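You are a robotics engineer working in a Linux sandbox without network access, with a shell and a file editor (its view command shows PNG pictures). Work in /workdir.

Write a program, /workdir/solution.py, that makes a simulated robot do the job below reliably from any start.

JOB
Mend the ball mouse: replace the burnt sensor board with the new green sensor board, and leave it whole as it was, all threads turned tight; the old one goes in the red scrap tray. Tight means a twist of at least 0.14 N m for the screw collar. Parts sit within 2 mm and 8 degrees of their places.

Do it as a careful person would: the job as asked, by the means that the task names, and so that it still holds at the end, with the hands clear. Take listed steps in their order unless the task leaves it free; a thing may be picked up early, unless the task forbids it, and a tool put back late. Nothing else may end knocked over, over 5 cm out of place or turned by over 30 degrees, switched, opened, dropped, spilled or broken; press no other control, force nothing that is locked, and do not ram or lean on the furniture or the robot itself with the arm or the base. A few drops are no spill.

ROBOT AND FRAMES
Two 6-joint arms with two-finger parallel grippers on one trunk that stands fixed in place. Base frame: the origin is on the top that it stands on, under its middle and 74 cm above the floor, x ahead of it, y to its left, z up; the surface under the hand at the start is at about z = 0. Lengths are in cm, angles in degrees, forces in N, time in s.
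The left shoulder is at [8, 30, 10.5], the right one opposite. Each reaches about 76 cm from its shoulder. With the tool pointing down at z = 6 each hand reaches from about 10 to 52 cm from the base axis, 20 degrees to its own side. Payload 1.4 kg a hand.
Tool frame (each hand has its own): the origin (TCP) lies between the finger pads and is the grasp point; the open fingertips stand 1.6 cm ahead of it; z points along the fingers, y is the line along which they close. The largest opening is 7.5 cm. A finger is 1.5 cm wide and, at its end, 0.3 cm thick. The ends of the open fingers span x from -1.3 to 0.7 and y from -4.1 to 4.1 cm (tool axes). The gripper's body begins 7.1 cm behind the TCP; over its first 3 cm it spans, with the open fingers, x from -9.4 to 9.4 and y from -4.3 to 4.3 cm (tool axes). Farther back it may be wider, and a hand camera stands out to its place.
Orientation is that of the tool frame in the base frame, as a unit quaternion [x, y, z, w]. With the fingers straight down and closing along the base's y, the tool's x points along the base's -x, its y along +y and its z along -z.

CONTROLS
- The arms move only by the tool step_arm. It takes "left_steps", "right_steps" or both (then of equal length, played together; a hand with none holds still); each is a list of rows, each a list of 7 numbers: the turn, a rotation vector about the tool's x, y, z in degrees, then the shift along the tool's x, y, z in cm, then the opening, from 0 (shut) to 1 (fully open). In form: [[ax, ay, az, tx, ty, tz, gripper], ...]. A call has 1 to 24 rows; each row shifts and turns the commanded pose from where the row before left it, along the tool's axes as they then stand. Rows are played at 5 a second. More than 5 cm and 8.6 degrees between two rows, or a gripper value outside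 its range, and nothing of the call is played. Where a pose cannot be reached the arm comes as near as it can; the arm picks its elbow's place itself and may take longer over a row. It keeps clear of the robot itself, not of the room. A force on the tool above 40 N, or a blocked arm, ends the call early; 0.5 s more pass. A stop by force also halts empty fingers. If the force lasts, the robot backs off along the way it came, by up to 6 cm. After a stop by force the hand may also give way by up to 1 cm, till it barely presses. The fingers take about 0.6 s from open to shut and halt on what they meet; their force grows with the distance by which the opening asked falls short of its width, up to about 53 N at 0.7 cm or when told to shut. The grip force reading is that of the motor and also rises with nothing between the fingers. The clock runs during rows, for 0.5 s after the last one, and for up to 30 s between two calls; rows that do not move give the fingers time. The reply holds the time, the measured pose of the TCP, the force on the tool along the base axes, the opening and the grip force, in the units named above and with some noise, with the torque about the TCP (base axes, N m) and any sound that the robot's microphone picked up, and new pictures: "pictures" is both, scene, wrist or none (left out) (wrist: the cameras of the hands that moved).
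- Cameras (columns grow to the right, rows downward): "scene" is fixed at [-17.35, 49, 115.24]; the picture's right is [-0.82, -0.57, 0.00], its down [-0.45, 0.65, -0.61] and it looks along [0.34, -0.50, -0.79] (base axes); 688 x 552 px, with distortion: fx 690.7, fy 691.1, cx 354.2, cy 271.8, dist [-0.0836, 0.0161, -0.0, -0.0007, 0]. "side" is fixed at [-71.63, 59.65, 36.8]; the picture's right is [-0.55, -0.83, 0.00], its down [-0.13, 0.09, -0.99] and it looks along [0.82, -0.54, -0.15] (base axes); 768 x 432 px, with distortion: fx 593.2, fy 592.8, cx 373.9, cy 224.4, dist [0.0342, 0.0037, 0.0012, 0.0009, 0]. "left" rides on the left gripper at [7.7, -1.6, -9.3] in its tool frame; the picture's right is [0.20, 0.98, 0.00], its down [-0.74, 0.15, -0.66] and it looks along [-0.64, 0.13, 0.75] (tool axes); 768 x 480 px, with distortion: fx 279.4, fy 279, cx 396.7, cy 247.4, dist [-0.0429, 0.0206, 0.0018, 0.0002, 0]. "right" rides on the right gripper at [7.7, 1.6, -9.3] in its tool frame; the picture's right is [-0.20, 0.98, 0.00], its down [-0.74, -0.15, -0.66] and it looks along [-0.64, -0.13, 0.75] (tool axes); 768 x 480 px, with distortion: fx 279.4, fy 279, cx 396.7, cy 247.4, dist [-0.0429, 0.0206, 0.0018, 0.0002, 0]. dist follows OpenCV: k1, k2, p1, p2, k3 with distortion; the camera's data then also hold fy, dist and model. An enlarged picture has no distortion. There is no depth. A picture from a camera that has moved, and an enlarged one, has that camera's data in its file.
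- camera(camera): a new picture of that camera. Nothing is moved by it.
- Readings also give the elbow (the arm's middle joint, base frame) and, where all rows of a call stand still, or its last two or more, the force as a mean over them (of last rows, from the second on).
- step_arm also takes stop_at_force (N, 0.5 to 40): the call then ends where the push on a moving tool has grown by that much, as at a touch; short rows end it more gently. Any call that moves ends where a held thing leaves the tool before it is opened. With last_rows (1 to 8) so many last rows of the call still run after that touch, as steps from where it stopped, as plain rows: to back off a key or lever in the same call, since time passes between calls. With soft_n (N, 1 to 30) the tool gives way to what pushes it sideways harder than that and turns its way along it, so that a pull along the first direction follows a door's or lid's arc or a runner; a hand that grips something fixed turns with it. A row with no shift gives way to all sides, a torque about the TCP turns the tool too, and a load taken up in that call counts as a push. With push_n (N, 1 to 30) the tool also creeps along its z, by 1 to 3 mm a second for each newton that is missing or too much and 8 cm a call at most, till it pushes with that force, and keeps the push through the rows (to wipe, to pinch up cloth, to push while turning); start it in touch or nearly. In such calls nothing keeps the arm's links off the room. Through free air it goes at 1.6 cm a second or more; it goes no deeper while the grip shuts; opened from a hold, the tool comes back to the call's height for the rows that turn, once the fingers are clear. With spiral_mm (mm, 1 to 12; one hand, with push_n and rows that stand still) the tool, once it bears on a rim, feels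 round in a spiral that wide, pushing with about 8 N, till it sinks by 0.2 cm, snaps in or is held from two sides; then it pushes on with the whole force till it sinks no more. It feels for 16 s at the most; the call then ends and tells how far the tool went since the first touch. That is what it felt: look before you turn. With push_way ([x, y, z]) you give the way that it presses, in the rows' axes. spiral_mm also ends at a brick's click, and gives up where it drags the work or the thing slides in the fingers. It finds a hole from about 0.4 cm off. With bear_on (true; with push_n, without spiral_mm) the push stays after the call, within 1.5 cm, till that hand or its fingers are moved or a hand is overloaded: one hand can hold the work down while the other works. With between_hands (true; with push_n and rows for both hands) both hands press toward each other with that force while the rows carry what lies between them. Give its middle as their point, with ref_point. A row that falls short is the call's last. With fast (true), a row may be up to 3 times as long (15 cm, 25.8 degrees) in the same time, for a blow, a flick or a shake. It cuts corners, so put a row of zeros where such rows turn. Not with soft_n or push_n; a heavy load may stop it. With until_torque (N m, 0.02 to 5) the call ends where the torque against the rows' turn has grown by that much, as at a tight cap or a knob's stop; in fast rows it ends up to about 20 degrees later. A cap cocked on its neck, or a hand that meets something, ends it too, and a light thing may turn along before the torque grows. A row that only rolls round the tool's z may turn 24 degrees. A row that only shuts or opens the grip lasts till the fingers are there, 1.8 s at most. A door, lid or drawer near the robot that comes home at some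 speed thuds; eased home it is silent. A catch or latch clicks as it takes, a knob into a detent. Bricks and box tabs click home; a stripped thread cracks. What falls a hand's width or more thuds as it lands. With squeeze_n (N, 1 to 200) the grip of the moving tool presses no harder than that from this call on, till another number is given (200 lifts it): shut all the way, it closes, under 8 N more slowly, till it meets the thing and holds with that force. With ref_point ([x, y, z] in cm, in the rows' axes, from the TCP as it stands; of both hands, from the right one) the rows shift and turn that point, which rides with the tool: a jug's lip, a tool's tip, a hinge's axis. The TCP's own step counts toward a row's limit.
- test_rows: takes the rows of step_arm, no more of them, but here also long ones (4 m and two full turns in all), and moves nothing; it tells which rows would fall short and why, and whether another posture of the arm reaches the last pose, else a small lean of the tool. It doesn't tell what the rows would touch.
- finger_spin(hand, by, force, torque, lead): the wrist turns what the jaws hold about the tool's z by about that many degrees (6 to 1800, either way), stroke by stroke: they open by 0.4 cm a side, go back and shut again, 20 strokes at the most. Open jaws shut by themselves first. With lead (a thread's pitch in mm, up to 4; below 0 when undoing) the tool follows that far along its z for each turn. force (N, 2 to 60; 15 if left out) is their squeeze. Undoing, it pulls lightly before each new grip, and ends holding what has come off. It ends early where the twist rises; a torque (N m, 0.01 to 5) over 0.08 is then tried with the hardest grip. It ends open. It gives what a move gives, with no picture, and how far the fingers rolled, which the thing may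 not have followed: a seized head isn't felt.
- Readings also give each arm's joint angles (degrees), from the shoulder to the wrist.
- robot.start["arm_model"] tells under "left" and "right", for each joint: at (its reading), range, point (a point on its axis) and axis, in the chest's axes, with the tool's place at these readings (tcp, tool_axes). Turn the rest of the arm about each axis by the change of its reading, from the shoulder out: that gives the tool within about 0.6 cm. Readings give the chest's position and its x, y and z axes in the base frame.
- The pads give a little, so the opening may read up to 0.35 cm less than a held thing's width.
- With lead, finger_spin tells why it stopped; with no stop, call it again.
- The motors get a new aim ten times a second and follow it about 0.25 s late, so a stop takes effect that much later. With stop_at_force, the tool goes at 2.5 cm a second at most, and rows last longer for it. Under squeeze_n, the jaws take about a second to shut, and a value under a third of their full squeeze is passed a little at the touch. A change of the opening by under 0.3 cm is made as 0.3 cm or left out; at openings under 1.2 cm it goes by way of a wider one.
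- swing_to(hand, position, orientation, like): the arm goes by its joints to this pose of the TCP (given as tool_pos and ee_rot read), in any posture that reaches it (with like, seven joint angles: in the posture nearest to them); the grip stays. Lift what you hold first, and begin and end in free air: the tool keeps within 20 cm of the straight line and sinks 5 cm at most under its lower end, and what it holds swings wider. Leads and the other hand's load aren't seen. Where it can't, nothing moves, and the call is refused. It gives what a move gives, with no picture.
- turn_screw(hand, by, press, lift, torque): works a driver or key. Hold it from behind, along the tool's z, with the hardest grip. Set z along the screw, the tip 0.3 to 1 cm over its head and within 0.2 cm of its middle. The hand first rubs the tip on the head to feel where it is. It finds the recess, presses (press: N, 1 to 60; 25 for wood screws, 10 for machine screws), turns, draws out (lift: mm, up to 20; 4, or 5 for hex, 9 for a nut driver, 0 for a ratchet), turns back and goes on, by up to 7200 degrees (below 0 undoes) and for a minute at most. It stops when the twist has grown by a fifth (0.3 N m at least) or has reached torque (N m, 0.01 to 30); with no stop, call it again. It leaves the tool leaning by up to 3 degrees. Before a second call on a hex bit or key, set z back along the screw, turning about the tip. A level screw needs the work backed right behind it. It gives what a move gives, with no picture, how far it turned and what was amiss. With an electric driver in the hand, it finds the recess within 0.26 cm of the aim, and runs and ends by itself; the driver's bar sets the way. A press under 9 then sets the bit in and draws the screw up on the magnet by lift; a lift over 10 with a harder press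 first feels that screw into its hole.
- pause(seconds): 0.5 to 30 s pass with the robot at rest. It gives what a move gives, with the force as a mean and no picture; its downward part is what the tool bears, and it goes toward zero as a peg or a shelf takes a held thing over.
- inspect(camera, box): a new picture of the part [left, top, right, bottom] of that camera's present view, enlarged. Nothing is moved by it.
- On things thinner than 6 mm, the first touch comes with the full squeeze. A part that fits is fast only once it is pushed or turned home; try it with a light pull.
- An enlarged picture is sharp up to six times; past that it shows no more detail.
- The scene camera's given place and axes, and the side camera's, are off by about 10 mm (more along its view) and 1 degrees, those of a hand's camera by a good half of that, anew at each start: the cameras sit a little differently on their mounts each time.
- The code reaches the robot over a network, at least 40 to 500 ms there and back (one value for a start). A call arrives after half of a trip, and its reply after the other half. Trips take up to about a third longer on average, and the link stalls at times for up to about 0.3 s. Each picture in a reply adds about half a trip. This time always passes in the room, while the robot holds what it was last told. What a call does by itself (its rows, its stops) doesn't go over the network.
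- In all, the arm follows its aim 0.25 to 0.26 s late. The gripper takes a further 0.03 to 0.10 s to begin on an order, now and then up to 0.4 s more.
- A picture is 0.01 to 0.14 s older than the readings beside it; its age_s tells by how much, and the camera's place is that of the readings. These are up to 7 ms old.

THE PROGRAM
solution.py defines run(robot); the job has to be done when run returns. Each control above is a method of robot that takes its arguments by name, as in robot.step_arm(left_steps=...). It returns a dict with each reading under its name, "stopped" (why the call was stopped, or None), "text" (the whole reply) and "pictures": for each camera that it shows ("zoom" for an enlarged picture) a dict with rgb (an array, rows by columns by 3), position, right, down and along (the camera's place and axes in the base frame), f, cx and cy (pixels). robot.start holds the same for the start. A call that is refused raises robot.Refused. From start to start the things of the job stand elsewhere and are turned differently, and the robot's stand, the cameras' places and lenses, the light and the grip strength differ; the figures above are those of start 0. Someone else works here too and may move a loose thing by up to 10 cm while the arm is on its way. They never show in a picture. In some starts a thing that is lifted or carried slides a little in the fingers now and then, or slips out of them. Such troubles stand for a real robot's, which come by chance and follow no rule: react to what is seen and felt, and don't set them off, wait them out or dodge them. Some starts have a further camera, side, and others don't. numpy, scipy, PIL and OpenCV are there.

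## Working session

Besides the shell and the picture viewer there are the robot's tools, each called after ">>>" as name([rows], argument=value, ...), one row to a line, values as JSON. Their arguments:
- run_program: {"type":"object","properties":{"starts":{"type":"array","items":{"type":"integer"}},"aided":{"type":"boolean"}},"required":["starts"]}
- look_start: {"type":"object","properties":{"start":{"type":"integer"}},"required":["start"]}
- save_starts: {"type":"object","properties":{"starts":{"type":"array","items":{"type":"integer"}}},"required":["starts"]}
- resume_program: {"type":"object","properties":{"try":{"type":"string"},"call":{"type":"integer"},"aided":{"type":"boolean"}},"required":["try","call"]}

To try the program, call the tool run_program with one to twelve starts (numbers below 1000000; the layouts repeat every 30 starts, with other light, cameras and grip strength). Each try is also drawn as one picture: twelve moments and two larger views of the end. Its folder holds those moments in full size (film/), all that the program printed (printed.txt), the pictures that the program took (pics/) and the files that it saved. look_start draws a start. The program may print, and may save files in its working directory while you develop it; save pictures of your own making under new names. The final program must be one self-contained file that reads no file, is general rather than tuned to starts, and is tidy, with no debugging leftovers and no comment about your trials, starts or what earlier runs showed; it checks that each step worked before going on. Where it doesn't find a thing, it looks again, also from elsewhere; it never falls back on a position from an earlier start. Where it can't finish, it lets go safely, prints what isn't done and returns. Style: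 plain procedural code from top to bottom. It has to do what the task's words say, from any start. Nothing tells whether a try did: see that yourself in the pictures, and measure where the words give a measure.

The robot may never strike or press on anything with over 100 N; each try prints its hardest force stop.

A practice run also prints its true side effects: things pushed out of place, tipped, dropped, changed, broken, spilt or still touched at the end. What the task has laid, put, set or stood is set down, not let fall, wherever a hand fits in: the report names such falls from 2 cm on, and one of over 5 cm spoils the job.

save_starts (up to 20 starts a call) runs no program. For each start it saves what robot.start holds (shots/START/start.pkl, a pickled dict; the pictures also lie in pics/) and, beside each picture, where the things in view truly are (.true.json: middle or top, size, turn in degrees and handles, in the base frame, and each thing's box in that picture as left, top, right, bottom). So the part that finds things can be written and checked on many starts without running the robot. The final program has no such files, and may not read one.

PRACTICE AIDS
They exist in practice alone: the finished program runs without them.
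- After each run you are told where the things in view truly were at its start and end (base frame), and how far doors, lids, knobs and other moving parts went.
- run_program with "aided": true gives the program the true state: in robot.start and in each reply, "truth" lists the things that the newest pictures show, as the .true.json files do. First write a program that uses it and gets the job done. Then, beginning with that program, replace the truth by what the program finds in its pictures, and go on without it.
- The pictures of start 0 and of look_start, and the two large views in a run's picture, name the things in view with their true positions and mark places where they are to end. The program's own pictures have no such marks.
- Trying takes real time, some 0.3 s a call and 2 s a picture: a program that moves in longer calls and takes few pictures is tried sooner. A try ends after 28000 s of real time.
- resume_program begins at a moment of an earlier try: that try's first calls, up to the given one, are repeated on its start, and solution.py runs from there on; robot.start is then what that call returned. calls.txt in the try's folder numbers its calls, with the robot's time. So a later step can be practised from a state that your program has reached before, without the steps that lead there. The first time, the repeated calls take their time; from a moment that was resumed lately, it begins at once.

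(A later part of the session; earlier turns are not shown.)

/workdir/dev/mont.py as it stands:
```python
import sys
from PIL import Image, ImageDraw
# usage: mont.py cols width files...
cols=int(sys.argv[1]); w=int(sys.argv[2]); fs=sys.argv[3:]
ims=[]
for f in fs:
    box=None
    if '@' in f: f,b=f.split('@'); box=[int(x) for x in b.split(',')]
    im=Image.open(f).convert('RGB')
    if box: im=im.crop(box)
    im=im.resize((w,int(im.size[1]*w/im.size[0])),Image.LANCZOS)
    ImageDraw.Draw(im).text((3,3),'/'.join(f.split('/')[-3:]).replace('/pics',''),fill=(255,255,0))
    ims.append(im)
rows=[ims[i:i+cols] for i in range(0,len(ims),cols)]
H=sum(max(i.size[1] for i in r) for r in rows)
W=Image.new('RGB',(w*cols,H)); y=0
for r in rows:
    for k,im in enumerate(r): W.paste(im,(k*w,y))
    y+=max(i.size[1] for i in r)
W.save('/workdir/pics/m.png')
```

```bash
cd /workdir && R=runs/017_start34; sed -n '/^\[62 /,/^\[135 /p' $R/dbg.txt | cut -c1-190; sed -n '80,92p' $R/calls.txt; python dev/mont.py 3 520 $R/f0072_collar*.jpg $R/f0082_collar*.jpg $R/f0089_mouse*.jpg $R/f0106_collar*.jpg $R/f0105_mouse*.jpg $R/f0123_collar*.jpg
```

```text
[62 74s] sight left collar 0.4 True q 0.79 [ 0.01 -0.02  1.87] yaw -0.0 lean 0.3 in mouse
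[62 74s] COLLAR 0.220 yaw -142 mouse yaw 88.9
[63 76s] shut 5.74 28.9 F [ 1.4 -1.6  0.3]
[65 83s] rolled None to 46.5 [-0.58 -0.49 -0.04] [ 1.2 -1.1 -1. ]
[66 84s] sweep ('left', np.float64(-142.32000355792226), np.float64(47.679996442077744))
[69 92s] sight left mouse 0.6 True q 1.00 [33.32  0.36  0.02] yaw 89.5 lean 0.0
[71 93s] sight left mouse 0.4 True q 1.00 [33.3   0.36  0.01] yaw 89.5 lean 0.1
[72 93s] sight left collar 0.4 True q 0.82 [0.01 0.03 1.93] yaw 0.0 lean 0.2 in mouse
[72 93s] COLLAR 0.276 yaw -142 mouse yaw 89.5
[73 95s] shut 5.74 28.8 F [-0.9  1.   0.3]
[75 102s] rolled None to 47.0 [-0.02 -0.1  -0.09] [ 1.3 -0.4  1.3]
[76 103s] sweep ('left', np.float64(-142.35484790997123), np.float64(47.64515209002878))
[79 110s] sight left mouse 0.6 True q 1.00 [33.29  0.31 -0.02] yaw 90.2 lean 0.1
[81 111s] sight left mouse 0.4 True q 1.00 [33.3   0.31  0.  ] yaw 90.3 lean 0.1
[82 111s] sight left collar 0.4 True q 0.82 [ 0.04 -0.02  2.07] yaw 0.0 lean 0.2 in mouse
[82 111s] COLLAR 0.424 yaw -142 mouse yaw 90.3
[83 113s] shut 5.81 28.0 F [ 2.4 -3.5  0.9]
[84 113s] STOPPED stopped in row 16 (left hand): the held thing left the tool; the commanded pose is now the measured one
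[84 113s] TEXT ['stopped in row 16 (left hand): the held thing left the tool; the commanded pose is now the measured one']
[84 117s] rolled stopped in row 16 (left hand): the held thing left the tool; the commanded pose is now the measured one to -40.0 [-0.03  0.    0.04] [-4.3  4.9 -3.2]
[85 118s] sweep ('left', np.float64(-142.39249499300254), np.float64(47.607505006997464))
[88 125s] travel left [33.37  0.11 12.41] goal [33.22  0.25 12.3 ]
[89 125s] sight left mouse 2.5 False q 0.25 
[90 125s] sight left mouse 4.0 False q 0.19 
[93 126s] sight left mouse 2.5 True q 1.00 [32.94  0.04  0.02] yaw 123.1 lean 0.3
[93 126s] SEARCHED mouse [32.94  0.04  0.02] yaw 123.1 lean 0.3 False
[93 126s] PRINT once more: the mouse was not at its place
[93 126s] sweep ('left', np.float64(-143.0371200952087), np.float64(46.9628799047913))
[95 129s] travel left [32.88  0.14 12.65] goal [32.85 -0.04 12.32]
[96 129s] sight left mouse 2.5 True q 1.00 [32.69 -0.06 -0.01] yaw 124.0 lean 0.1
[99 132s] sight left mouse 0.6 True q 1.00 [32.69 -0.07 -0.01] yaw 124.1 lean 0.1
[101 134s] sight left mouse 0.6 True q 0.99 [32.65 -0.1  -0.01] yaw 124.3 lean 0.1
[105 136s] sight left mouse 0.4 True q 0.99 [32.61 -0.13 -0.01] yaw 124.2 lean 0.2
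[106 136s] sight left collar 0.4 True q 0.77 [ 0.02 -0.1   2.09] yaw 0.0 lean 0.5 in mouse
[106 136s] COLLAR 0.444 yaw -143 mouse yaw 124.2
[107 138s] shut 5.76 28.0 F [-1.4  3.8  0.3]
[109 146s] rolled None to 44.1 [ 0.09  0.15 -0.61] [-0.4  1.1 -0.3]
[110 146s] sweep ('right', np.float64(-46.703618029557695), np.float64(143.2963819704423))
[114 157s] travel right [32.65 -0.32 12.34] goal [32.67 -0.22 12.29]
[115 157s] sight right mouse 2.5 True q 1.00 [30.36 -0.28 -0.02] yaw 108.0 lean 0.1
[117 159s] sight right mouse 0.6 True q 1.00 [30.29 -0.02  0.  ] yaw 106.3 lean 0.0
[119 161s] sight right mouse 0.6 True q 1.00 [30.3  -0.04  0.  ] yaw 106.2 lean 0.2
[122 163s] sight right mouse 0.4 True q 0.99 [30.37 -0.06  0.02] yaw 106.1 lean 0.2
[123 163s] sight right collar 0.4 True q 0.84 [0.04 0.01 2.05] yaw 0.0 lean 0.6 in mouse
[123 163s] COLLAR 0.399 yaw -47 mouse yaw 106.1
[124 165s] GRASP collar table right tilt 0 yaw -44
[127 169s] travel right [30.36 -0.08 13.45] goal [30.41 -0.09 13.05]
[128 169s] sight right mouse 2.5 True q 1.00 [30.4  -0.02 -0.  ] yaw 106.2 lean 0.1
[129 169s] sight right collar 0.4 True q 0.85 [-0.01 -0.04  2.06] yaw 0.0 lean 0.4 in mouse
[131 170s] sight right mouse 0.6 True q 0.99 [30.37 -0.02 -0.01] yaw 106.3 lean 0.1
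[132 170s] sight right collar 0.4 True q 0.88 [-0.    0.    2.06] yaw 0.0 lean 0.4 in mouse
[139 177s] sight right mouse 0.4 True q 1.00 [30.36 -0.03  0.  ] yaw 106.1 lean 0.2
[140 177s] sight right collar 0.4 True q 0.83 [-0.   -0.01  2.05] yaw 0.0 lean 0.3 in mouse
[141 179s] shut 5.74 28.7 F [0.4 0.9 0.4]
[142 179s] held collar True q 0.87 [ 0.1  -0.    2.79] up [0.14 0.07] gap 5.74
[143 179s] sight right mouse 0.4 True q 1.00 [30.35 -0.02  0.01] yaw 106.2 lean 0.1
[146 181s] sight right mouse 0.4 True q 1.00 [30.35 -0.04 -0.  ] yaw 106.2 lean 0.1
[146 181s]   offset [-0.13  0.26  0.93] F [ 0.3  0.7 -2. ]
[147 181s] sight right mouse 0.4 True q 1.00 [30.35 -0.04 -0.  ] yaw 106.2 lean 0.1
[149 182s] sight right mouse 0.4 True q 0.98 [30.37 -0.02 -0.  ] yaw 106.2 lean 0.0
[151 184s] sight right mouse 0.4 True q 0.98 [30.37 -0.04  0.  ] yaw 106.2 lean 0.0
[153 185s] sight right mouse 0.4 True q 1.00 [30.36 -0.03 -0.01] yaw 106.3 lean 0.0
[155 186s] sight right mouse 0.4 True q 1.00 [30.38 -0.04 -0.01] yaw 106.2 lean 0.0
[157 187s] sight right mouse 0.4 True q 1.00 [30.38 -0.05  0.  ] yaw 106.2 lean 0.0
[159 188s] sight right mouse 0.4 True q 1.00 [30.38 -0.04 -0.01] yaw 106.3 lean 0.0
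[161 189s] held collar True q 0.89 [ 0.09 -0.01  2.79] up [0.18 0.12] gap 5.74
[163 193s] travel right [15.19 -6.85 12.47] goal [15.09 -6.94  5.59]
[165 193s] held collar True q 0.89 [ 0.09 -0.01  2.79] up [0.16 0.1 ] gap 5.74
[175 203s] touched [14.94 -7.04  0.1 ] yaw -179.6 lean 0.7 F [1.2 1.2 2.3]
[176 204s] let go [14.96 -7.09 -0.02] yaw -179.7 lean 0.2
[178 206s] sight right collar 0.8 True q 0.93 [15.05 -7.08  0.14] yaw -179.6 lean 0.9
[178 206s] DONE collar table
[178 206s] PRINT done: take the collar off
[178 206s] GRASP ball ring left tilt 0 yaw 46
[182 216s] travel left [30.32  0.06 13.17] goal [30.45  0.03 13.05]
[183 216s] sight left mouse 2.5 True q 1.00 [32.33 -0.45 -0.03] yaw 104.7 lean 0.2
[185 218s] sight left mouse 0.6 True q 0.97 [32.38 -0.47 -0.04] yaw 105.7 lean 0.1
[189 222s] sight left mouse 0.4 True q 0.98 [32.38 -0.49 -0.01] yaw 105.7 lean 0.1
[190 224s] shut 3.25 22.6 F [ 3.8 -3.2  0.7]
[191 224s] held ball True q 0.73 [0.13 0.02 2.96] up [-0.06 -0.  ] gap 3.25
[192 224s] sight left mouse 0.4 True q 0.99 [32.38 -0.48 -0.  ] yaw 105.7 lean 0.1
[195 226s] sight left mouse 0.4 True q 1.00 [32.37 -0.49 -0.01] yaw 105.6 lean 0.1
[195 226s]   offset [-0.   -0.09  0.85] F [ 0.9 -0.8 -1.6]
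[196 226s] sight left mouse 0.4 True q 1.00 [32.38 -0.48 -0.  ] yaw 105.7 lean 0.0
[198 228s] held ball True q 0.81 [0.22 0.   2.85] up [-0.06 -0.  ] gap 3.25
[200 232s] travel left [27.86 20.73 11.13] goal [27.85 20.92  5.92]
[201 232s] sight left ring 2.5 False q 0.25 
[202 232s] sight left ring 4.0 True q 0.95 [30.68 20.54  0.34] yaw -0.2 lean 0.9
[204 234s] sight left ring 0.6 True q 0.99 [30.64 20.42  0.1 ] yaw -0.4 lean 0.6
[205 234s] held ball True q 0.93 [ 0.41 -0.05  2.69] up [-0.06 -0.  ] gap 3.25
[215 243s] touched [30.64 20.28  0.28] yaw 149.6 lean 0.5 F [-0.8  0.3 -3.6]
[216 244s] let go [30.44 20.37  0.21] yaw 149.6 lean 0.9
[218 246s] sight left ring 0.6 True q 0.98 [30.58 20.45  0.08] yaw -0.4 lean 1.8
[219 246s] sight left ball 0.8 True q 1.00 [30.64 20.33  0.24] yaw 149.6 lean 0.5
[219 246s] DONE ball ring
[219 246s] PRINT done: put the ball on its ring
[219 246s] GRASP cup table left tilt 0 yaw 46
[222 252s] travel left [32.45 -0.33 10.71] goal [32.45 -0.4  10.6 ]
[223 252s] sight left mouse 2.5 True q 0.97 [32.15 -0.33 -0.01] yaw 105.2 lean 0.0
[224 252s] sight left cup 0.4 True q 0.96 [-0.01  0.07  2.3 ] yaw -0.0 lean 0.3 in mouse
[226 254s] sight left mouse 0.6 True q 0.98 [32.16 -0.35 -0.  ] yaw 105.3 lean 0.0
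[227 254s] sight left cup 0.4 True q 0.93 [-0.01  0.07  2.3 ] yaw 0.0 lean 0.3 in mouse
[229 256s] sight left mouse 0.4 True q 0.99 [32.15 -0.37 -0.02] yaw 105.4 lean 0.1
[230 256s] sight left cup 0.4 True q 0.92 [-0.01  0.07  2.3 ] yaw 0.0 lean 0.2 in mouse
[231 258s] shut 4.73 17.4 F [-1.2  0.3  0. ]
[232 258s] held cup True q 0.94 [0.06 0.   3.07] up [0.26 0.25] gap 4.73
[233 258s] sight left mouse 0.4 True q 1.00 [32.15 -0.37  0.  ] yaw 105.4 lean 0.1
[236 260s] sight left mouse 0.4 True q 0.99 [32.16 -0.39  0.01] yaw 105.3 lean 0.1
[236 260s]   offset [ 0.   -0.08  0.91] F [ 4.6 -4.6  0.3]
[237 260s] sight left mouse 0.4 True q 0.99 [32.16 -0.38  0.  ] yaw 105.3 lean 0.0
[239 262s] sight left mouse 0.4 True q 1.00 [32.15 -0.37  0.  ] yaw 105.3 lean 0.1
[241 263s] held cup False q 0.20 [0.06 0.   3.07] up [0.26 0.25] gap 4.73
[243 268s] travel left [17.21  5.7  10.01] goal [17.06  5.95  5.87]
[245 268s] held cup False q 0.14 [0.06 0.   3.07] up [0.26 0.25] gap 4.73
[257 280s] touched [16.99  6.05  0.39] yaw 29.8 lean 0.1 F [-0.1  0.4  0.5]
[258 281s] let go [16.98  6.04  0.36] yaw 29.8 lean 0.3
[260 282s] sight left cup 0.8 True q 0.97 [17.11  6.13  0.41] yaw 29.8 lean 0.1
[260 282s] DONE cup table
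[260 282s] PRINT done: take the cup off
[260 282s] GRASP lens table right tilt 0 yaw 105
[264 294s] travel right [32.08 -0.27  9.28] goal [32.13 -0.27  9.12]
[265 294s] sight right mouse 2.5 True q 0.89 [30.19 -0.28  0.  ] yaw 106.0 lean 0.3
[266 294s] sight right lens 0.4 True q 1.00 [-0.09  0.    3.52] yaw -0.4 lean 0.4 in mouse
[269 297s] sight right mouse 0.6 True q 1.00 [30.04 -0.26  0.01] yaw 105.8 lean 0.2
[270 297s] sight right lens 0.4 True q 0.98 [-0.05  0.01  3.46] yaw -0.1 lean 0.6 in mouse
[273 299s] sight right mouse 0.4 True q 0.98 [30.02 -0.29  0.  ] yaw 105.8 lean 0.1
[274 299s] sight right lens 0.4 True q 0.94 [-0.03  0.02  3.47] yaw -0.1 lean 0.6 in mouse
[275 302s] shut 1.86 16.4 F [-0.8 -0.8  0.5]
[276 302s] held lens True q 0.97 [0.1  0.01 1.86] up [ 0.36 -0.02] gap 1.86
[277 302s] sight right mouse 0.4 True q 0.99 [30.02 -0.3   0.  ] yaw 105.9 lean 0.1
[280 304s] sight right mouse 0.4 True q 1.00 [30.01 -0.3   0.01] yaw 105.9 lean 0.1
[280 304s]   offset [0.09 0.06 0.66] F [-0.1 -0.5 -1.2]
[281 304s] sight right mouse 0.4 True q 1.00 [30.01 -0.3   0.  ] yaw 105.9 lean 0.1
[283 305s] held lens True q 0.99 [0.1  0.   1.86] up [0.16 0.09] gap 1.86
[285 309s] travel right [ 21.09 -15.76   7.81] goal [ 21.06 -15.91   4.66]
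[287 309s] held lens True q 1.00 [ 0.1  -0.    1.87] up [-0.02  0.39] gap 1.86
[299 320s] touched [ 20.94 -15.95  -0.14] yaw 59.9 lean 0.0 F [0.  0.3 0.9]
[300 321s] let go [ 20.99 -16.03  -0.14] yaw 59.7 lean 0.1
[302 322s] sight right lens 0.8 True q 0.94 [ 20.9  -16.    -0.07] yaw 59.6 lean 0.1
[302 322s] DONE lens table
[302 322s] PRINT done: take the lens off
[302 322s] GRASP burnt board tray right tilt 0 yaw 106
[305 328s] travel right [30.05 -0.27  9.35] goal [29.98 -0.21  8.76]
[306 328s] sight right mouse 2.5 True q 0.97 [30.03 -0.3  -0.01] yaw 105.9 lean 0.0
[307 328s] sight right burnt board 0.4 True q 0.97 [-0.01  0.05  3.28] yaw 0.0 lean 0.3 in mouse
[309 329s] sight right mouse 0.6 True q 0.99 [30.01 -0.3  -0.  ] yaw 105.9 lean 0.0
[310 329s] sight right burnt board 0.4 True q 0.97 [-0.02  0.06  3.29] yaw -0.0 lean 0.3 in mouse
[312 331s] sight right mouse 0.4 True q 0.98 [30.01 -0.3  -0.  ] yaw 105.8 lean 0.0
[313 331s] sight right burnt board 0.4 True q 0.99 [-0.03  0.05  3.3 ] yaw -1.6 lean 0.2 in mouse
[314 333s] shut 1.12 20.7 F [1.3 0.5 0.3]
[315 333s] held burnt board True q 0.99 [ 0.23 -0.01  1.9 ] up [0.24 0.48] gap 1.12
[316 333s] sight right mouse 0.4 True q 0.99 [30.03 -0.33  0.  ] yaw 105.8 lean 0.0
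[319 335s] sight right mouse 0.4 True q 1.00 [30.03 -0.32 -0.01] yaw 105.8 lean 0.1
[319 335s]   offset [0.11 0.01 0.72] F [0.8 0.8 0. ]
[320 335s] sight right mouse 0.4 True q 1.00 [30.03 -0.32 -0.01] yaw 105.8 lean 0.0
[322 337s] held burnt board True q 1.00 [ 0.23 -0.01  1.9 ] up [0.3 0.5] gap 1.12
[325 345s] travel right [ 34.9  -18.87   7.7 ] goal [ 34.95 -19.01   7.57]
[326 345s] sight right tray 2.5 True q 0.86 [ 34.83 -19.03  -0.08] yaw 91.8 lean 0.7
[328 346s] sight right tray 0.6 True q 0.88 [ 34.83 -18.95  -0.05] yaw 91.8 lean 0.6
[329 346s] held burnt board True q 1.00 [ 0.22 -0.01  1.9 ] up [0.3  0.49] gap 1.12
[337 354s] touched [ 34.75 -18.89   0.14] yaw -88.0 lean 0.7 F [0.5 0.2 1.3]
[338 355s] let go [ 34.8  -18.88   0.11] yaw -88.0 lean 0.7
[340 356s] sight right tray 0.6 True q 0.81 [ 34.79 -18.84  -0.07] yaw 91.9 lean 0.7
[341 356s] sight right burnt board 0.8 True q 0.99 [ 34.5  -18.92   0.19] yaw -87.9 lean 0.8
[341 356s] DONE burnt board tray
[341 356s] PRINT done: put the burnt board in the tray
[341 356s] GRASP green board mouse left tilt 20 yaw -66
[345 368s] travel left [46.81 21.79  8.95] goal [46.91 21.57  7.17]
[346 368s] sight left green board 2.5 True q 0.89 [48.1  23.02  0.84] yaw 117.5 lean 1.2
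[348 370s] sight left green board 0.6 True q 0.81 [48.12 23.15  0.87] yaw 117.8 lean 1.2
[355 375s] sight left green board 0.4 True q 0.68 [48.08 23.06  0.83] yaw 117.5 lean 1.2
[357 377s] sight left green board 0.4 True q 0.69 [48.08 23.03  0.85] yaw 117.5 lean 1.2
[358 378s] shut 1.08 27.3 F [-4.3  0.1  0.4]
[359 378s] held green board True q 0.88 [0.38 0.03 2.53] up [-19.28  -1.  ] gap 1.08
[361 380s] held green board True q 0.88 [0.38 0.03 2.53] up [-19.29  -0.97] gap 1.08
[363 384s] travel left [29.84  0.15  8.39] goal [29.91  0.16  8.36]
[364 384s] sight left mouse 2.5 True q 0.85 [32.11 -0.64  0.05] yaw 106.4 lean 0.4
[366 386s] sight left mouse 0.6 True q 0.86 [32.2  -0.56  0.02] yaw 106.6 lean 0.3
[367 386s] held green board True q 0.91 [0.37 0.03 2.54] up [-19.24  -1.01] gap 1.08
[369 387s] held green board True q 0.88 [0.37 0.03 2.54] up [-19.22  -1.01] gap 1.08
[370 387s] sight left mouse 0.4 True q 0.84 [32.22 -0.57  0.02] yaw 106.5 lean 0.2
[370 387s]   offset [-0.06 -0.03  1.3 ] F [ 0.6 -0.2  0.8]
[371 388s]   offset [-0.05  0.07  0.75] F [ 4.5 -2.7  0.3]
[372 388s] sight left mouse 0.4 True q 0.84 [32.23 -0.6  -0.  ] yaw 106.5 lean 0.2
[372 388s]   offset [-0.03 -0.07  0.74] F [ 4.5 -2.7  0.3]
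[374 390s] sight left mouse 0.4 True q 0.86 [32.24 -0.59  0.  ] yaw 106.5 lean 0.1
[374 390s]   offset [ 0.02 -0.03  0.59] F [ 4.1 -5.1  1.2]
[375 391s]   offset [0.08 0.   0.33] F [ 0.8 -1.1  0. ]
[376 391s] sight left mouse 0.4 True q 0.85 [32.24 -0.59  0.01] yaw 106.5 lean 0.1
[376 391s]   offset [ 0.03 -0.03  0.33] F [ 0.8 -1.1  0. ]
[377 392s]   offset [ 0.07 -0.01  0.03] F [ 0.8 -0.6  1.6]
[378 392s] sight left mouse 0.4 True q 0.85 [32.24 -0.6  -0.01] yaw 106.5 lean 0.1
[378 392s]   offset [ 0.04 -0.03  0.02] F [ 0.8 -0.6  1.6]
[379 392s] held green board True q 0.89 [0.38 0.03 2.53] up [-19.25  -0.97] gap 1.08
[379 392s]   offset [ 0.04 -0.02  0.03] F [ 0.8 -0.6  1.6]
[381 395s] let go [32.25 -0.52  3.32] yaw 106.5 lean 0.1
[383 396s] sight left mouse 0.6 True q 0.83 [32.25 -0.6   0.01] yaw 106.4 lean 0.1
[384 396s] sight left green board 0.8 True q 0.82 [ 0.05 -0.02  3.3 ] yaw -0.2 lean 0.5 in mouse
[384 396s] DONE green board mouse
[384 396s] PRINT done: fit the green board
[384 396s] GRASP lens mouse right tilt 0 yaw 60
[388 405s] travel right [ 21.03 -15.87   9.06] goal [ 20.95 -15.91   5.6 ]
[389 405s] sight right lens 2.5 True q 0.97 [ 21.07 -15.86  -0.08] yaw 59.2 lean 0.2
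[391 407s] sight right lens 0.6 True q 0.95 [ 21.01 -15.88  -0.01] yaw 59.3 lean 0.4
[396 410s] sight right lens 0.4 True q 0.94 [ 20.99 -15.89   0.01] yaw 59.3 lean 0.5
[397 413s] shut 1.86 17.6 F [ 0.   0.1 -0.5]
[398 413s] held lens True q 0.98 [0.15 0.01 2.09] up [-0.3  -0.35] gap 1.86
[400 414s] held lens True q 0.99 [0.14 0.01 2.09] up [-0.03 -0.65] gap 1.86
[401 417s] travel right [32.2  -0.58  8.66] goal [32.21 -0.48  8.28]
[402 417s] sight right mouse 2.5 True q 0.91 [30.02 -0.24  0.01] yaw 105.7 lean 0.0
[404 418s] sight right mouse 0.6 True q 1.00 [29.99 -0.23  0.01] yaw 105.5 lean 0.1
[405 418s] held lens True q 0.99 [0.15 0.   2.07] up [0.18 0.08] gap 1.86
[407 420s] held lens True q 1.00 [0.15 0.   2.07] up [0.2  0.04] gap 1.86
[408 420s] sight right mouse 0.4 True q 1.00 [29.99 -0.24  0.01] yaw 105.5 lean 0.0
[408 420s]   offset [-0.02  0.02  1.34] F [0.4 1.  0.2]
[409 421s]   offset [-0.08 -0.06  0.97] F [-3.7 -4.5 -1.8]
[410 421s] sight right mouse 0.4 True q 1.00 [30.01 -0.26 -0.  ] yaw 105.4 lean 0.1
[410 421s]   offset [0.05 0.03 1.02] F [-3.7 -4.5 -1.8]
[412 422s] sight right mouse 0.4 True q 1.00 [30.01 -0.27  0.  ] yaw 105.4 lean 0.1
[412 422s]   offset [ 0.08 -0.    1.04] F [0.8 3.9 1.3]
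[413 423s]   offset [-0.01 -0.02  0.98] F [-1.3 -2.  -0.7]
[414 423s] sight right mouse 0.4 True q 1.00 [30.01 -0.27 -0.  ] yaw 105.4 lean 0.0
[414 423s]   offset [0.01 0.03 1.02] F [-1.3 -2.  -0.7]
[415 424s]   offset [ 0.1  -0.13  0.78] F [-0.6  1.3  0.5]
[416 424s] sight right mouse 0.4 True q 1.00 [30.02 -0.26 -0.  ] yaw 105.4 lean 0.1
[416 424s]   offset [ 0.11 -0.08  0.81] F [-0.6  1.3  0.5]
[418 426s] sight right mouse 0.4 True q 1.00 [30.01 -0.27  0.  ] yaw 105.4 lean 0.0
[418 426s]   offset [-0.11  0.05  0.66] F [-3.  -4.7 -1.7]
[419 427s]   offset [ 0.12 -0.09  0.52] F [3.2 4.9 1. ]
[420 427s] sight right mouse 0.4 True q 1.00 [30.   -0.26 -0.  ] yaw 105.5 lean 0.1
[420 427s]   offset [-0.   -0.07  0.47] F [3.2 4.9 1. ]
[421 428s]   offset [-0.06 -0.01 -0.01] F [2.2 2.7 1.9]
[422 428s] sight right mouse 0.4 True q 1.00 [29.98 -0.26  0.  ] yaw 105.5 lean 0.0
[422 428s]   offset [-0.08  0.02  0.01] F [2.2 2.7 1.9]
[423 428s] held lens True q 0.98 [0.14 0.   2.08] up [ 0.36 -0.07] gap 1.86
[423 428s]   offset [-0.08  0.01 -0.  ] F [2.2 2.7 1.9]
[425 431s] let go [30.05 -0.33  3.42] yaw 105.6 lean 0.3
[427 432s] sight right mouse 0.6 True q 1.00 [30.   -0.27  0.01] yaw 105.5 lean 0.1
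[428 432s] sight right lens 0.8 True q 0.98 [-0.06  0.02  3.46] yaw -0.3 lean 0.5 in mouse
[428 432s] DONE lens mouse
[428 432s] PRINT done: fit the lens
[428 432s] GRASP cup mouse left tilt 0 yaw -30
[432 442s] travel left [17.1   6.24  9.  ] goal [17.2   6.08  8.71]
[433 442s] sight left cup 2.5 True q 0.99 [16.9   5.8   0.27] yaw 29.8 lean 0.4
[436 445s] sight left cup 0.6 True q 0.98 [16.94  5.85  0.3 ] yaw 29.8 lean 0.4
[439 447s] sight left cup 0.4 True q 0.94 [16.91  5.77  0.23] yaw 29.8 lean 0.3
[440 449s] shut 4.73 16.8 F [-1.1 -0.6  1.1]
[441 449s] held cup True q 0.93 [0.11 0.02 3.18] up [ 0.13 -0.34] gap 4.73
[443 450s] held cup True q 0.93 [0.11 0.02 3.18] up [ 0.12 -0.33] gap 4.73
[445 455s] travel left [30.   -0.23  9.85] goal [30.09 -0.19  9.73]
[446 455s] sight left mouse 2.5 True q 1.00 [32.24 -0.59 -0.01] yaw 106.1 lean 0.1
[448 456s] sight left mouse 0.6 True q 1.00 [32.23 -0.58 -0.03] yaw 106.0 lean 0.1
[449 456s] held cup False q 0.20 [0.11 0.02 3.18] up [ 0.12 -0.33] gap 4.73
[454 461s] held cup True q 0.94 [0.11 0.02 3.17] up [ 0.13 -0.32] gap 4.73
[455 461s] sight left mouse 0.4 True q 1.00 [32.16 -0.64 -0.01] yaw 105.9 lean 0.1
[455 461s]   offset [ 0.05 -0.19  1.68] F [ 0.7  0.1 -0.2]
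[456 462s]   offset [0.02 0.04 1.48] F [ 0.9 -0.4  0. ]
[457 462s] sight left mouse 0.4 True q 0.99 [32.17 -0.62 -0.01] yaw 105.9 lean 0.1
[457 462s]   offset [-0.01  0.05  1.48] F [ 0.9 -0.4  0. ]
[458 464s]   offset [ 0.   -0.05  1.3 ] F [1.2 0.  0.2]
[459 464s] sight left mouse 0.4 True q 0.97 [32.2  -0.58 -0.01] yaw 106.0 lean 0.2
[459 464s]   offset [-0.12  0.14  1.3 ] F [1.2 0.  0.2]
[461 465s] sight left mouse 0.4 True q 0.97 [32.21 -0.56 -0.01] yaw 106.0 lean 0.1
[461 465s]   offset [-0.02  0.14  1.35] F [-2.6  2.2 -1.9]
[463 466s] sight left mouse 0.4 True q 0.99 [32.2  -0.58 -0.02] yaw 106.0 lean 0.1
[463 466s]   offset [0.01 0.04 1.4 ] F [-1.8  1.4 -0.1]
[464 467s]   offset [-0.04 -0.06  1.35] F [ 0.2 -0.4  0.1]
[465 467s] sight left mouse 0.4 True q 0.97 [32.19 -0.58 -0.  ] yaw 106.0 lean 0.1
[465 467s]   offset [-0.11 -0.03  1.31] F [ 0.2 -0.4  0.1]
[467 468s] sight left mouse 0.4 True q 1.00 [32.19 -0.57 -0.01] yaw 106.0 lean 0.0
[467 468s]   offset [0.09 0.04 1.21] F [-5.2  3.  -2. ]
[468 470s]   offset [ 0.03 -0.02  0.97] F [ 1.6 -2.3  0.7]
[469 470s] sight left mouse 0.4 True q 1.00 [32.18 -0.58  0.01] yaw 106.0 lean 0.0
[469 470s]   offset [ 0.01 -0.02  0.93] F [ 1.6 -2.3  0.7]
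[470 471s]   offset [-0.03 -0.07  0.5 ] F [ 0.9 -0.9  0.6]
[471 471s] sight left mouse 0.4 True q 0.98 [32.18 -0.58  0.01] yaw 106.0 lean 0.1
[471 471s]   offset [-0.04 -0.06  0.49] F [ 0.9 -0.9  0.6]
[472 472s]   offset [ 0.11 -0.13  0.13] F [ 2.9 -3.9  0.4]
[473 472s] sight left mouse 0.4 True q 1.00 [32.19 -0.57 -0.  ] yaw 106.0 lean 0.0
[473 472s]   offset [ 0.04 -0.05  0.11] F [ 2.9 -3.9  0.4]
[474 473s]   offset [ 0.05 -0.04 -0.01] F [ 1.5 -1.7  1.2]
[475 473s] sight left mouse 0.4 True q 1.00 [32.17 -0.59 -0.  ] yaw 106.0 lean 0.0
[475 473s]   offset [ 0.04 -0.05  0.  ] F [ 1.5 -1.7  1.2]
[476 473s] held cup True q 0.16 [ 0.35 -0.04  3.  ] up [-1.39 -0.45] gap 4.73
[476 473s]   offset [-0.14  0.13  0.18] F [ 1.5 -1.7  1.2]
[478 476s] let go [32.08 -0.65  2.49] yaw 105.7 lean 1.5
[480 477s] sight left mouse 0.6 True q 0.98 [32.18 -0.56  0.01] yaw 105.9 lean 0.0
[481 477s] sight left cup 0.8 True q 0.83 [ 0.05 -0.05  2.28] yaw 0.0 lean 0.3 in mouse
[481 477s] DONE cup mouse
[481 477s] PRINT done: fit the cup
[481 477s] GRASP ball mouse left tilt 0 yaw 90
[484 483s] travel left [30.61 20.19  9.04] goal [30.65 20.4   8.24]
[485 483s] sight left ball 2.5 True q 0.97 [30.8  20.23  0.44] yaw 149.6 lean 0.5
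[488 486s] sight left ball 0.6 True q 1.00 [30.81 20.15  0.35] yaw 149.6 lean 0.5
[490 487s] sight left ball 0.4 True q 0.95 [30.69 20.07  0.19] yaw 149.6 lean 0.5
[492 488s] sight left ball 0.4 True q 0.90 [30.77 20.11  0.21] yaw 149.6 lean 0.5
[493 490s] shut 3.27 23.2 F [-0.1  0.  -0.5]
[494 490s] held ball True q 0.90 [ 0.09 -0.01  2.66] up [0. 0.] gap 3.27
[496 491s] held ball True q 0.83 [ 0.14 -0.03  2.6 ] up [0. 0.] gap 3.27
[498 495s] travel left [32.29 -0.44 10.9 ] goal [32.24 -0.44 10.59]
[499 495s] sight left mouse 2.5 True q 0.99 [32.16 -0.57  0.  ] yaw 105.8 lean 0.1
[501 496s] sight left mouse 0.6 True q 1.00 [32.17 -0.55  0.  ] yaw 105.9 lean 0.0
[502 496s] held ball True q 0.81 [-0.02  0.    2.69] up [0. 0.] gap 3.27
[510 504s] touched [32.16 -0.58  5.08] yaw 105.5 lean 0.1 F [-2.1  2.9 -1.3]
[511 506s] let go [32.18 -0.68  5.02] yaw 105.5 lean 0.3
[513 507s] sight left mouse 0.6 True q 0.98 [32.16 -0.55  0.  ] yaw 105.8 lean 0.1
[514 507s] sight left ball 0.8 True q 0.88 [ 0.01 -0.08  5.04] yaw 0.0 lean 0.0 in mouse
[514 507s] DONE ball mouse
[514 507s] PRINT done: put the ball back
[514 507s] GRASP collar mouse right tilt 0 yaw 60
[518 518s] travel right [15.04 -7.17 10.71] goal [15.06 -7.   10.64]
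[519 518s] sight right collar 2.5 True q 0.97 [14.75 -7.4   0.06] yaw -179.6 lean 0.5
[521 519s] sight right collar 0.6 True q 0.88 [14.71 -7.39  0.08] yaw -179.6 lean 0.5
[528 525s] sight right collar 0.4 True q 0.86 [14.69 -7.4   0.08] yaw -179.6 lean 0.4
[529 527s] shut 5.79 28.2 F [-0.4 -0.4 -0.1]
[530 527s] held collar True q 0.88 [0.18 0.   3.07] up [-0.08 -0.07] gap 5.79
[532 528s] held collar True q 0.87 [ 0.19 -0.    3.07] up [-0.08 -0.02] gap 5.79
[534 534s] travel right [32.25 -0.74 13.79] goal [32.27 -0.67 13.51]
[535 534s] sight right mouse 2.5 True q 0.99 [29.99 -0.25 -0.03] yaw 105.3 lean 0.1
[537 535s] sight right mouse 0.6 True q 0.99 [29.97 -0.19 -0.  ] yaw 104.8 lean 0.2
[538 535s] held collar True q 0.89 [ 0.19 -0.01  3.07] up [-0.06  0.  ] gap 5.79
[540 537s] held collar True q 0.87 [ 0.19 -0.    3.07] up [-0.06 -0.04] gap 5.79
[541 537s] sight right mouse 0.4 True q 0.99 [29.97 -0.2  -0.  ] yaw 104.8 lean 0.1
[541 537s]   offset [-0.02 -0.05  4.96] F [1.8 0.9 0.7]
[542 538s]   offset [0.04 0.   4.63] F [1.4 0.2 0.5]
[543 538s] sight right mouse 0.4 True q 1.00 [29.99 -0.21 -0.  ] yaw 104.7 lean 0.2
[543 538s]   offset [0.01 0.04 4.65] F [1.4 0.2 0.5]
[544 540s]   offset [0.16 0.01 4.53] F [0.1 0.8 0.5]
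[545 540s] sight right mouse 0.4 True q 0.99 [29.99 -0.21  0.  ] yaw 104.8 lean 0.1
[545 540s]   offset [ 0.12 -0.03  4.55] F [0.1 0.8 0.5]
[547 541s] sight right mouse 0.4 True q 1.00 [29.99 -0.22  0.01] yaw 104.8 lean 0.1
[547 541s]   offset [-0.04  0.07  4.34] F [4.  4.4 0.6]
[548 542s]   offset [ 0.11 -0.    4.03] F [1.3 1.5 0.7]
[549 542s] sight right mouse 0.4 True q 0.99 [29.99 -0.21 -0.01] yaw 104.8 lean 0.1
[549 542s]   offset [0.06 0.   4.05] F [1.3 1.5 0.7]
[550 543s]   offset [-0.05 -0.06  3.27] F [1.1 0.9 0.9]
[551 543s] sight right mouse 0.4 True q 0.98 [30.01 -0.23  0.01] yaw 104.8 lean 0.1
[551 543s]   offset [-0.03  0.05  3.28] F [1.1 0.9 0.9]
[552 544s]   offset [ 0.1  -0.01  2.73] F [0.6 0.6 1. ]
[553 544s] sight right mouse 0.4 True q 0.96 [30.01 -0.22 -0.  ] yaw 104.7 lean 0.1
[553 544s]   offset [ 0.07 -0.01  2.77] F [0.6 0.6 1. ]
[554 545s]   offset [-0.03  0.02  1.84] F [ 0.4 -0.2 -0.1]
[555 545s] sight right mouse 0.4 True q 1.00 [29.97 -0.19 -0.  ] yaw 104.8 lean 0.1
[555 545s]   offset [-0.08 -0.07  1.87] F [ 0.4 -0.2 -0.1]
[556 546s]   offset [-0.02 -0.05  1.01] F [-0.2 -0.1 -0.2]
[557 546s] sight right mouse 0.4 True q 1.00 [29.97 -0.2   0.01] yaw 104.8 lean 0.0
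[557 546s]   offset [-0.06 -0.08  1.03] F [-0.2 -0.1 -0.2]
[558 548s]   offset [-0.05 -0.01  0.63] F [1.4 0.4 0.5]
[559 548s] sight right mouse 0.4 True q 1.00 [29.98 -0.2  -0.  ] yaw 104.7 lean 0.0
[559 548s]   offset [-0.08  0.01  0.63] F [1.4 0.4 0.5]
[560 549s]   offset [ 0.04 -0.02  0.48] F [-3.8 -2.4 -1.1]
[561 549s] sight right mouse 0.4 True q 1.00 [29.98 -0.19 -0.01] yaw 104.7 lean 0.0
[561 549s]   offset [ 0.02 -0.04  0.49] F [-3.8 -2.4 -1.1]
[562 550s]   offset [0.05 0.04 0.41] F [1.9 0.3 2.8]
[563 550s] sight right mouse 0.4 True q 1.00 [29.96 -0.19  0.01] yaw 104.7 lean 0.0
[563 550s]   offset [0.02 0.01 0.41] F [1.9 0.3 2.8]
[564 551s]   offset [0.07 0.02 0.36] F [3.9 2.4 4.4]
[565 551s] sight right mouse 0.4 True q 1.00 [29.98 -0.16 -0.02] yaw 104.8 lean 0.0
[565 551s]   offset [0.02 0.02 0.4 ] F [3.9 2.4 4.4]
[566 551s] held collar True q 0.86 [ 0.17 -0.    3.07] up [0.57 0.01] gap 5.79
[566 551s]   offset [ 0.01 -0.01  0.4 ] F [3.9 2.4 4.4]
[568 554s] let go [29.99 -0.22  1.97] yaw 74.8 lean 0.5
[570 555s] sight right mouse 0.6 True q 0.91 [30.   -0.24  0.  ] yaw 104.9 lean 0.2
[571 555s] sight right collar 0.8 True q 0.86 [-0.01 -0.02  2.06] yaw -30.0 lean 0.3 in mouse
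[571 555s] DONE collar mouse
[571 555s] sweep ('right', np.float64(-43.88212119170653), np.float64(146.11787880829348))
[575 565s] travel right [29.9  -0.12 12.48] goal [29.9  -0.18 12.3 ]
[576 565s] sight right mouse 2.5 True q 1.00 [30.02 -0.2   0.03] yaw 104.7 lean 0.2
[578 566s] sight right mouse 0.6 True q 1.00 [30.05 -0.23  0.02] yaw 104.7 lean 0.2
[580 568s] sight right mouse 0.6 True q 1.00 [30.04 -0.22  0.01] yaw 104.6 lean 0.2
[587 573s] sight right mouse 0.4 True q 1.00 [30.02 -0.2   0.01] yaw 104.6 lean 0.2
[588 573s] sight right collar 0.4 True q 0.83 [-0.03  0.    2.07] yaw -30.0 lean 0.2 in mouse
[588 573s] COLLAR 0.424 yaw 146 mouse yaw 104.6
[589 576s] shut 5.74 28.5 F [ 0.  -1.   0.3]
[591 584s] rolled None to -43.1 [-0.12 -0.09  0.07] [2.1 3.2 3.7]
[591 584s] TIGHTEN False limit 0.35 yaw -43.1 [-0.12 -0.09  0.07]
[592 585s] sweep ('right', np.float64(-43.86952022974345), np.float64(146.13047977025656))
[595 592s] sight right mouse 0.6 True q 1.00 [30.01 -0.18  0.01] yaw 104.6 lean 0.1
[600 596s] sight right mouse 0.4 True q 1.00 [30.05 -0.21  0.  ] yaw 104.5 lean 0.1
[601 596s] sight right collar 0.4 True q 0.86 [-0.01 -0.01  1.96] yaw -30.0 lean 0.1 in mouse
[601 596s] COLLAR 0.313 yaw 146 mouse yaw 104.5
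[602 598s] shut 5.79 28.5 F [-1.6 -1.4  0.1]
[604 606s] rolled None to -43.9 [-0.15  0.03  0.05] [3.  3.6 2.5]
[604 606s] TIGHTEN False limit 0.33 yaw -43.9 [-0.15  0.03  0.05]
[605 608s] sweep ('right', np.float64(-43.914659583630616), np.float64(146.08534041636938))
[608 615s] sight right mouse 0.6 True q 0.99 [30.02 -0.17 -0.  ] yaw 104.6 lean 0.0
[611 617s] sight right mouse 0.4 True q 1.00 [30.03 -0.18  0.  ] yaw 104.6 lean 0.0
[612 617s] sight right collar 0.4 True q 0.85 [-0.02  0.    1.86] yaw -30.0 lean 0.2 in mouse
[612 617s] COLLAR 0.206 yaw 146 mouse yaw 104.6
[613 619s] shut 5.78 28.2 F [-1.3 -1.9  0.6]
[615 626s] rolled None to -43.2 [-0.09 -0.19  0.08] [3.5 4.6 2.9]
[615 626s] TIGHTEN False limit 0.33 yaw -43.2 [-0.09 -0.19  0.08]
[616 627s] sweep ('right', np.float64(-43.862923181245286), np.float64(146.1370768187547))
[619 634s] sight right mouse 0.6 True q 1.00 [30.03 -0.19 -0.01] yaw 104.6 lean 0.1
[621 636s] sight right mouse 0.4 True q 1.00 [30.03 -0.21  0.02] yaw 104.6 lean 0.0
[622 636s] sight right collar 0.4 True q 0.83 [ 0.03 -0.03  1.76] yaw -30.0 lean 0.1 in mouse
[622 636s] COLLAR 0.108 yaw 146 mouse yaw 104.6
[623 638s] shut 5.78 28.2 F [-1.8 -2.1  1.2]
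[625 643s] STOPPED stopped in row 14 (right hand): the torque grew by the amount asked; the commanded pose is now the measured one
[625 643s] TEXT ['stopped in row 14 (right hand): the torque grew by the amount asked; the commanded pose is now the measured one']
[625 648s] rolled stopped in row 14 (right hand): the torque grew by the amount asked; the commanded pose is now the measured one to 2.7 [-0.16  0.04 -0.15] [-1.7 -1.3  0.3]
[634 661s] TIGHTEN True limit 0.33 yaw -12.1 [-0.15 -0.07  0.38]
[637 663s] sight right mouse 0.6 True q 1.00 [30.01 -0.22 -0.04] yaw 104.5 lean 0.1
[639 664s] sight right mouse 0.4 True q 1.00 [30.   -0.21 -0.02] yaw 104.6 lean 0.2
[640 664s] sight right collar 0.4 True q 0.81 [-0.01  0.01  1.66] yaw -30.0 lean 0.2 in mouse
[640 664s] COLLAR 0.011 yaw -14 mouse yaw 104.6
[641 666s] PRINT done: screw the collar tight
[642 670s] errors [ -0.54   1.26  -1.03  -2.15   2.34   2.64   0.32  -0.64   0.09  -0.18  -0.32   0.07  -0.11  -0.26  32.16  -0.55 105.85] [  0.33  -0.12   0.02   0.56   0.83   3.21   0.41  
[642 670s] PRINT real time 917 cpu 30
80 111.2 s step_arm
81 111.3 s inspect
82 111.6 s inspect
83 113.2 s step_arm
84 117.2 s step_arm
85 118.4 s step_arm
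86 119.3 s step_arm
87 121.2 s step_arm
88 124.7 s step_arm
89 124.8 s inspect
90 125.2 s inspect
91 126.5 s step_arm
92 126.7 s camera
```

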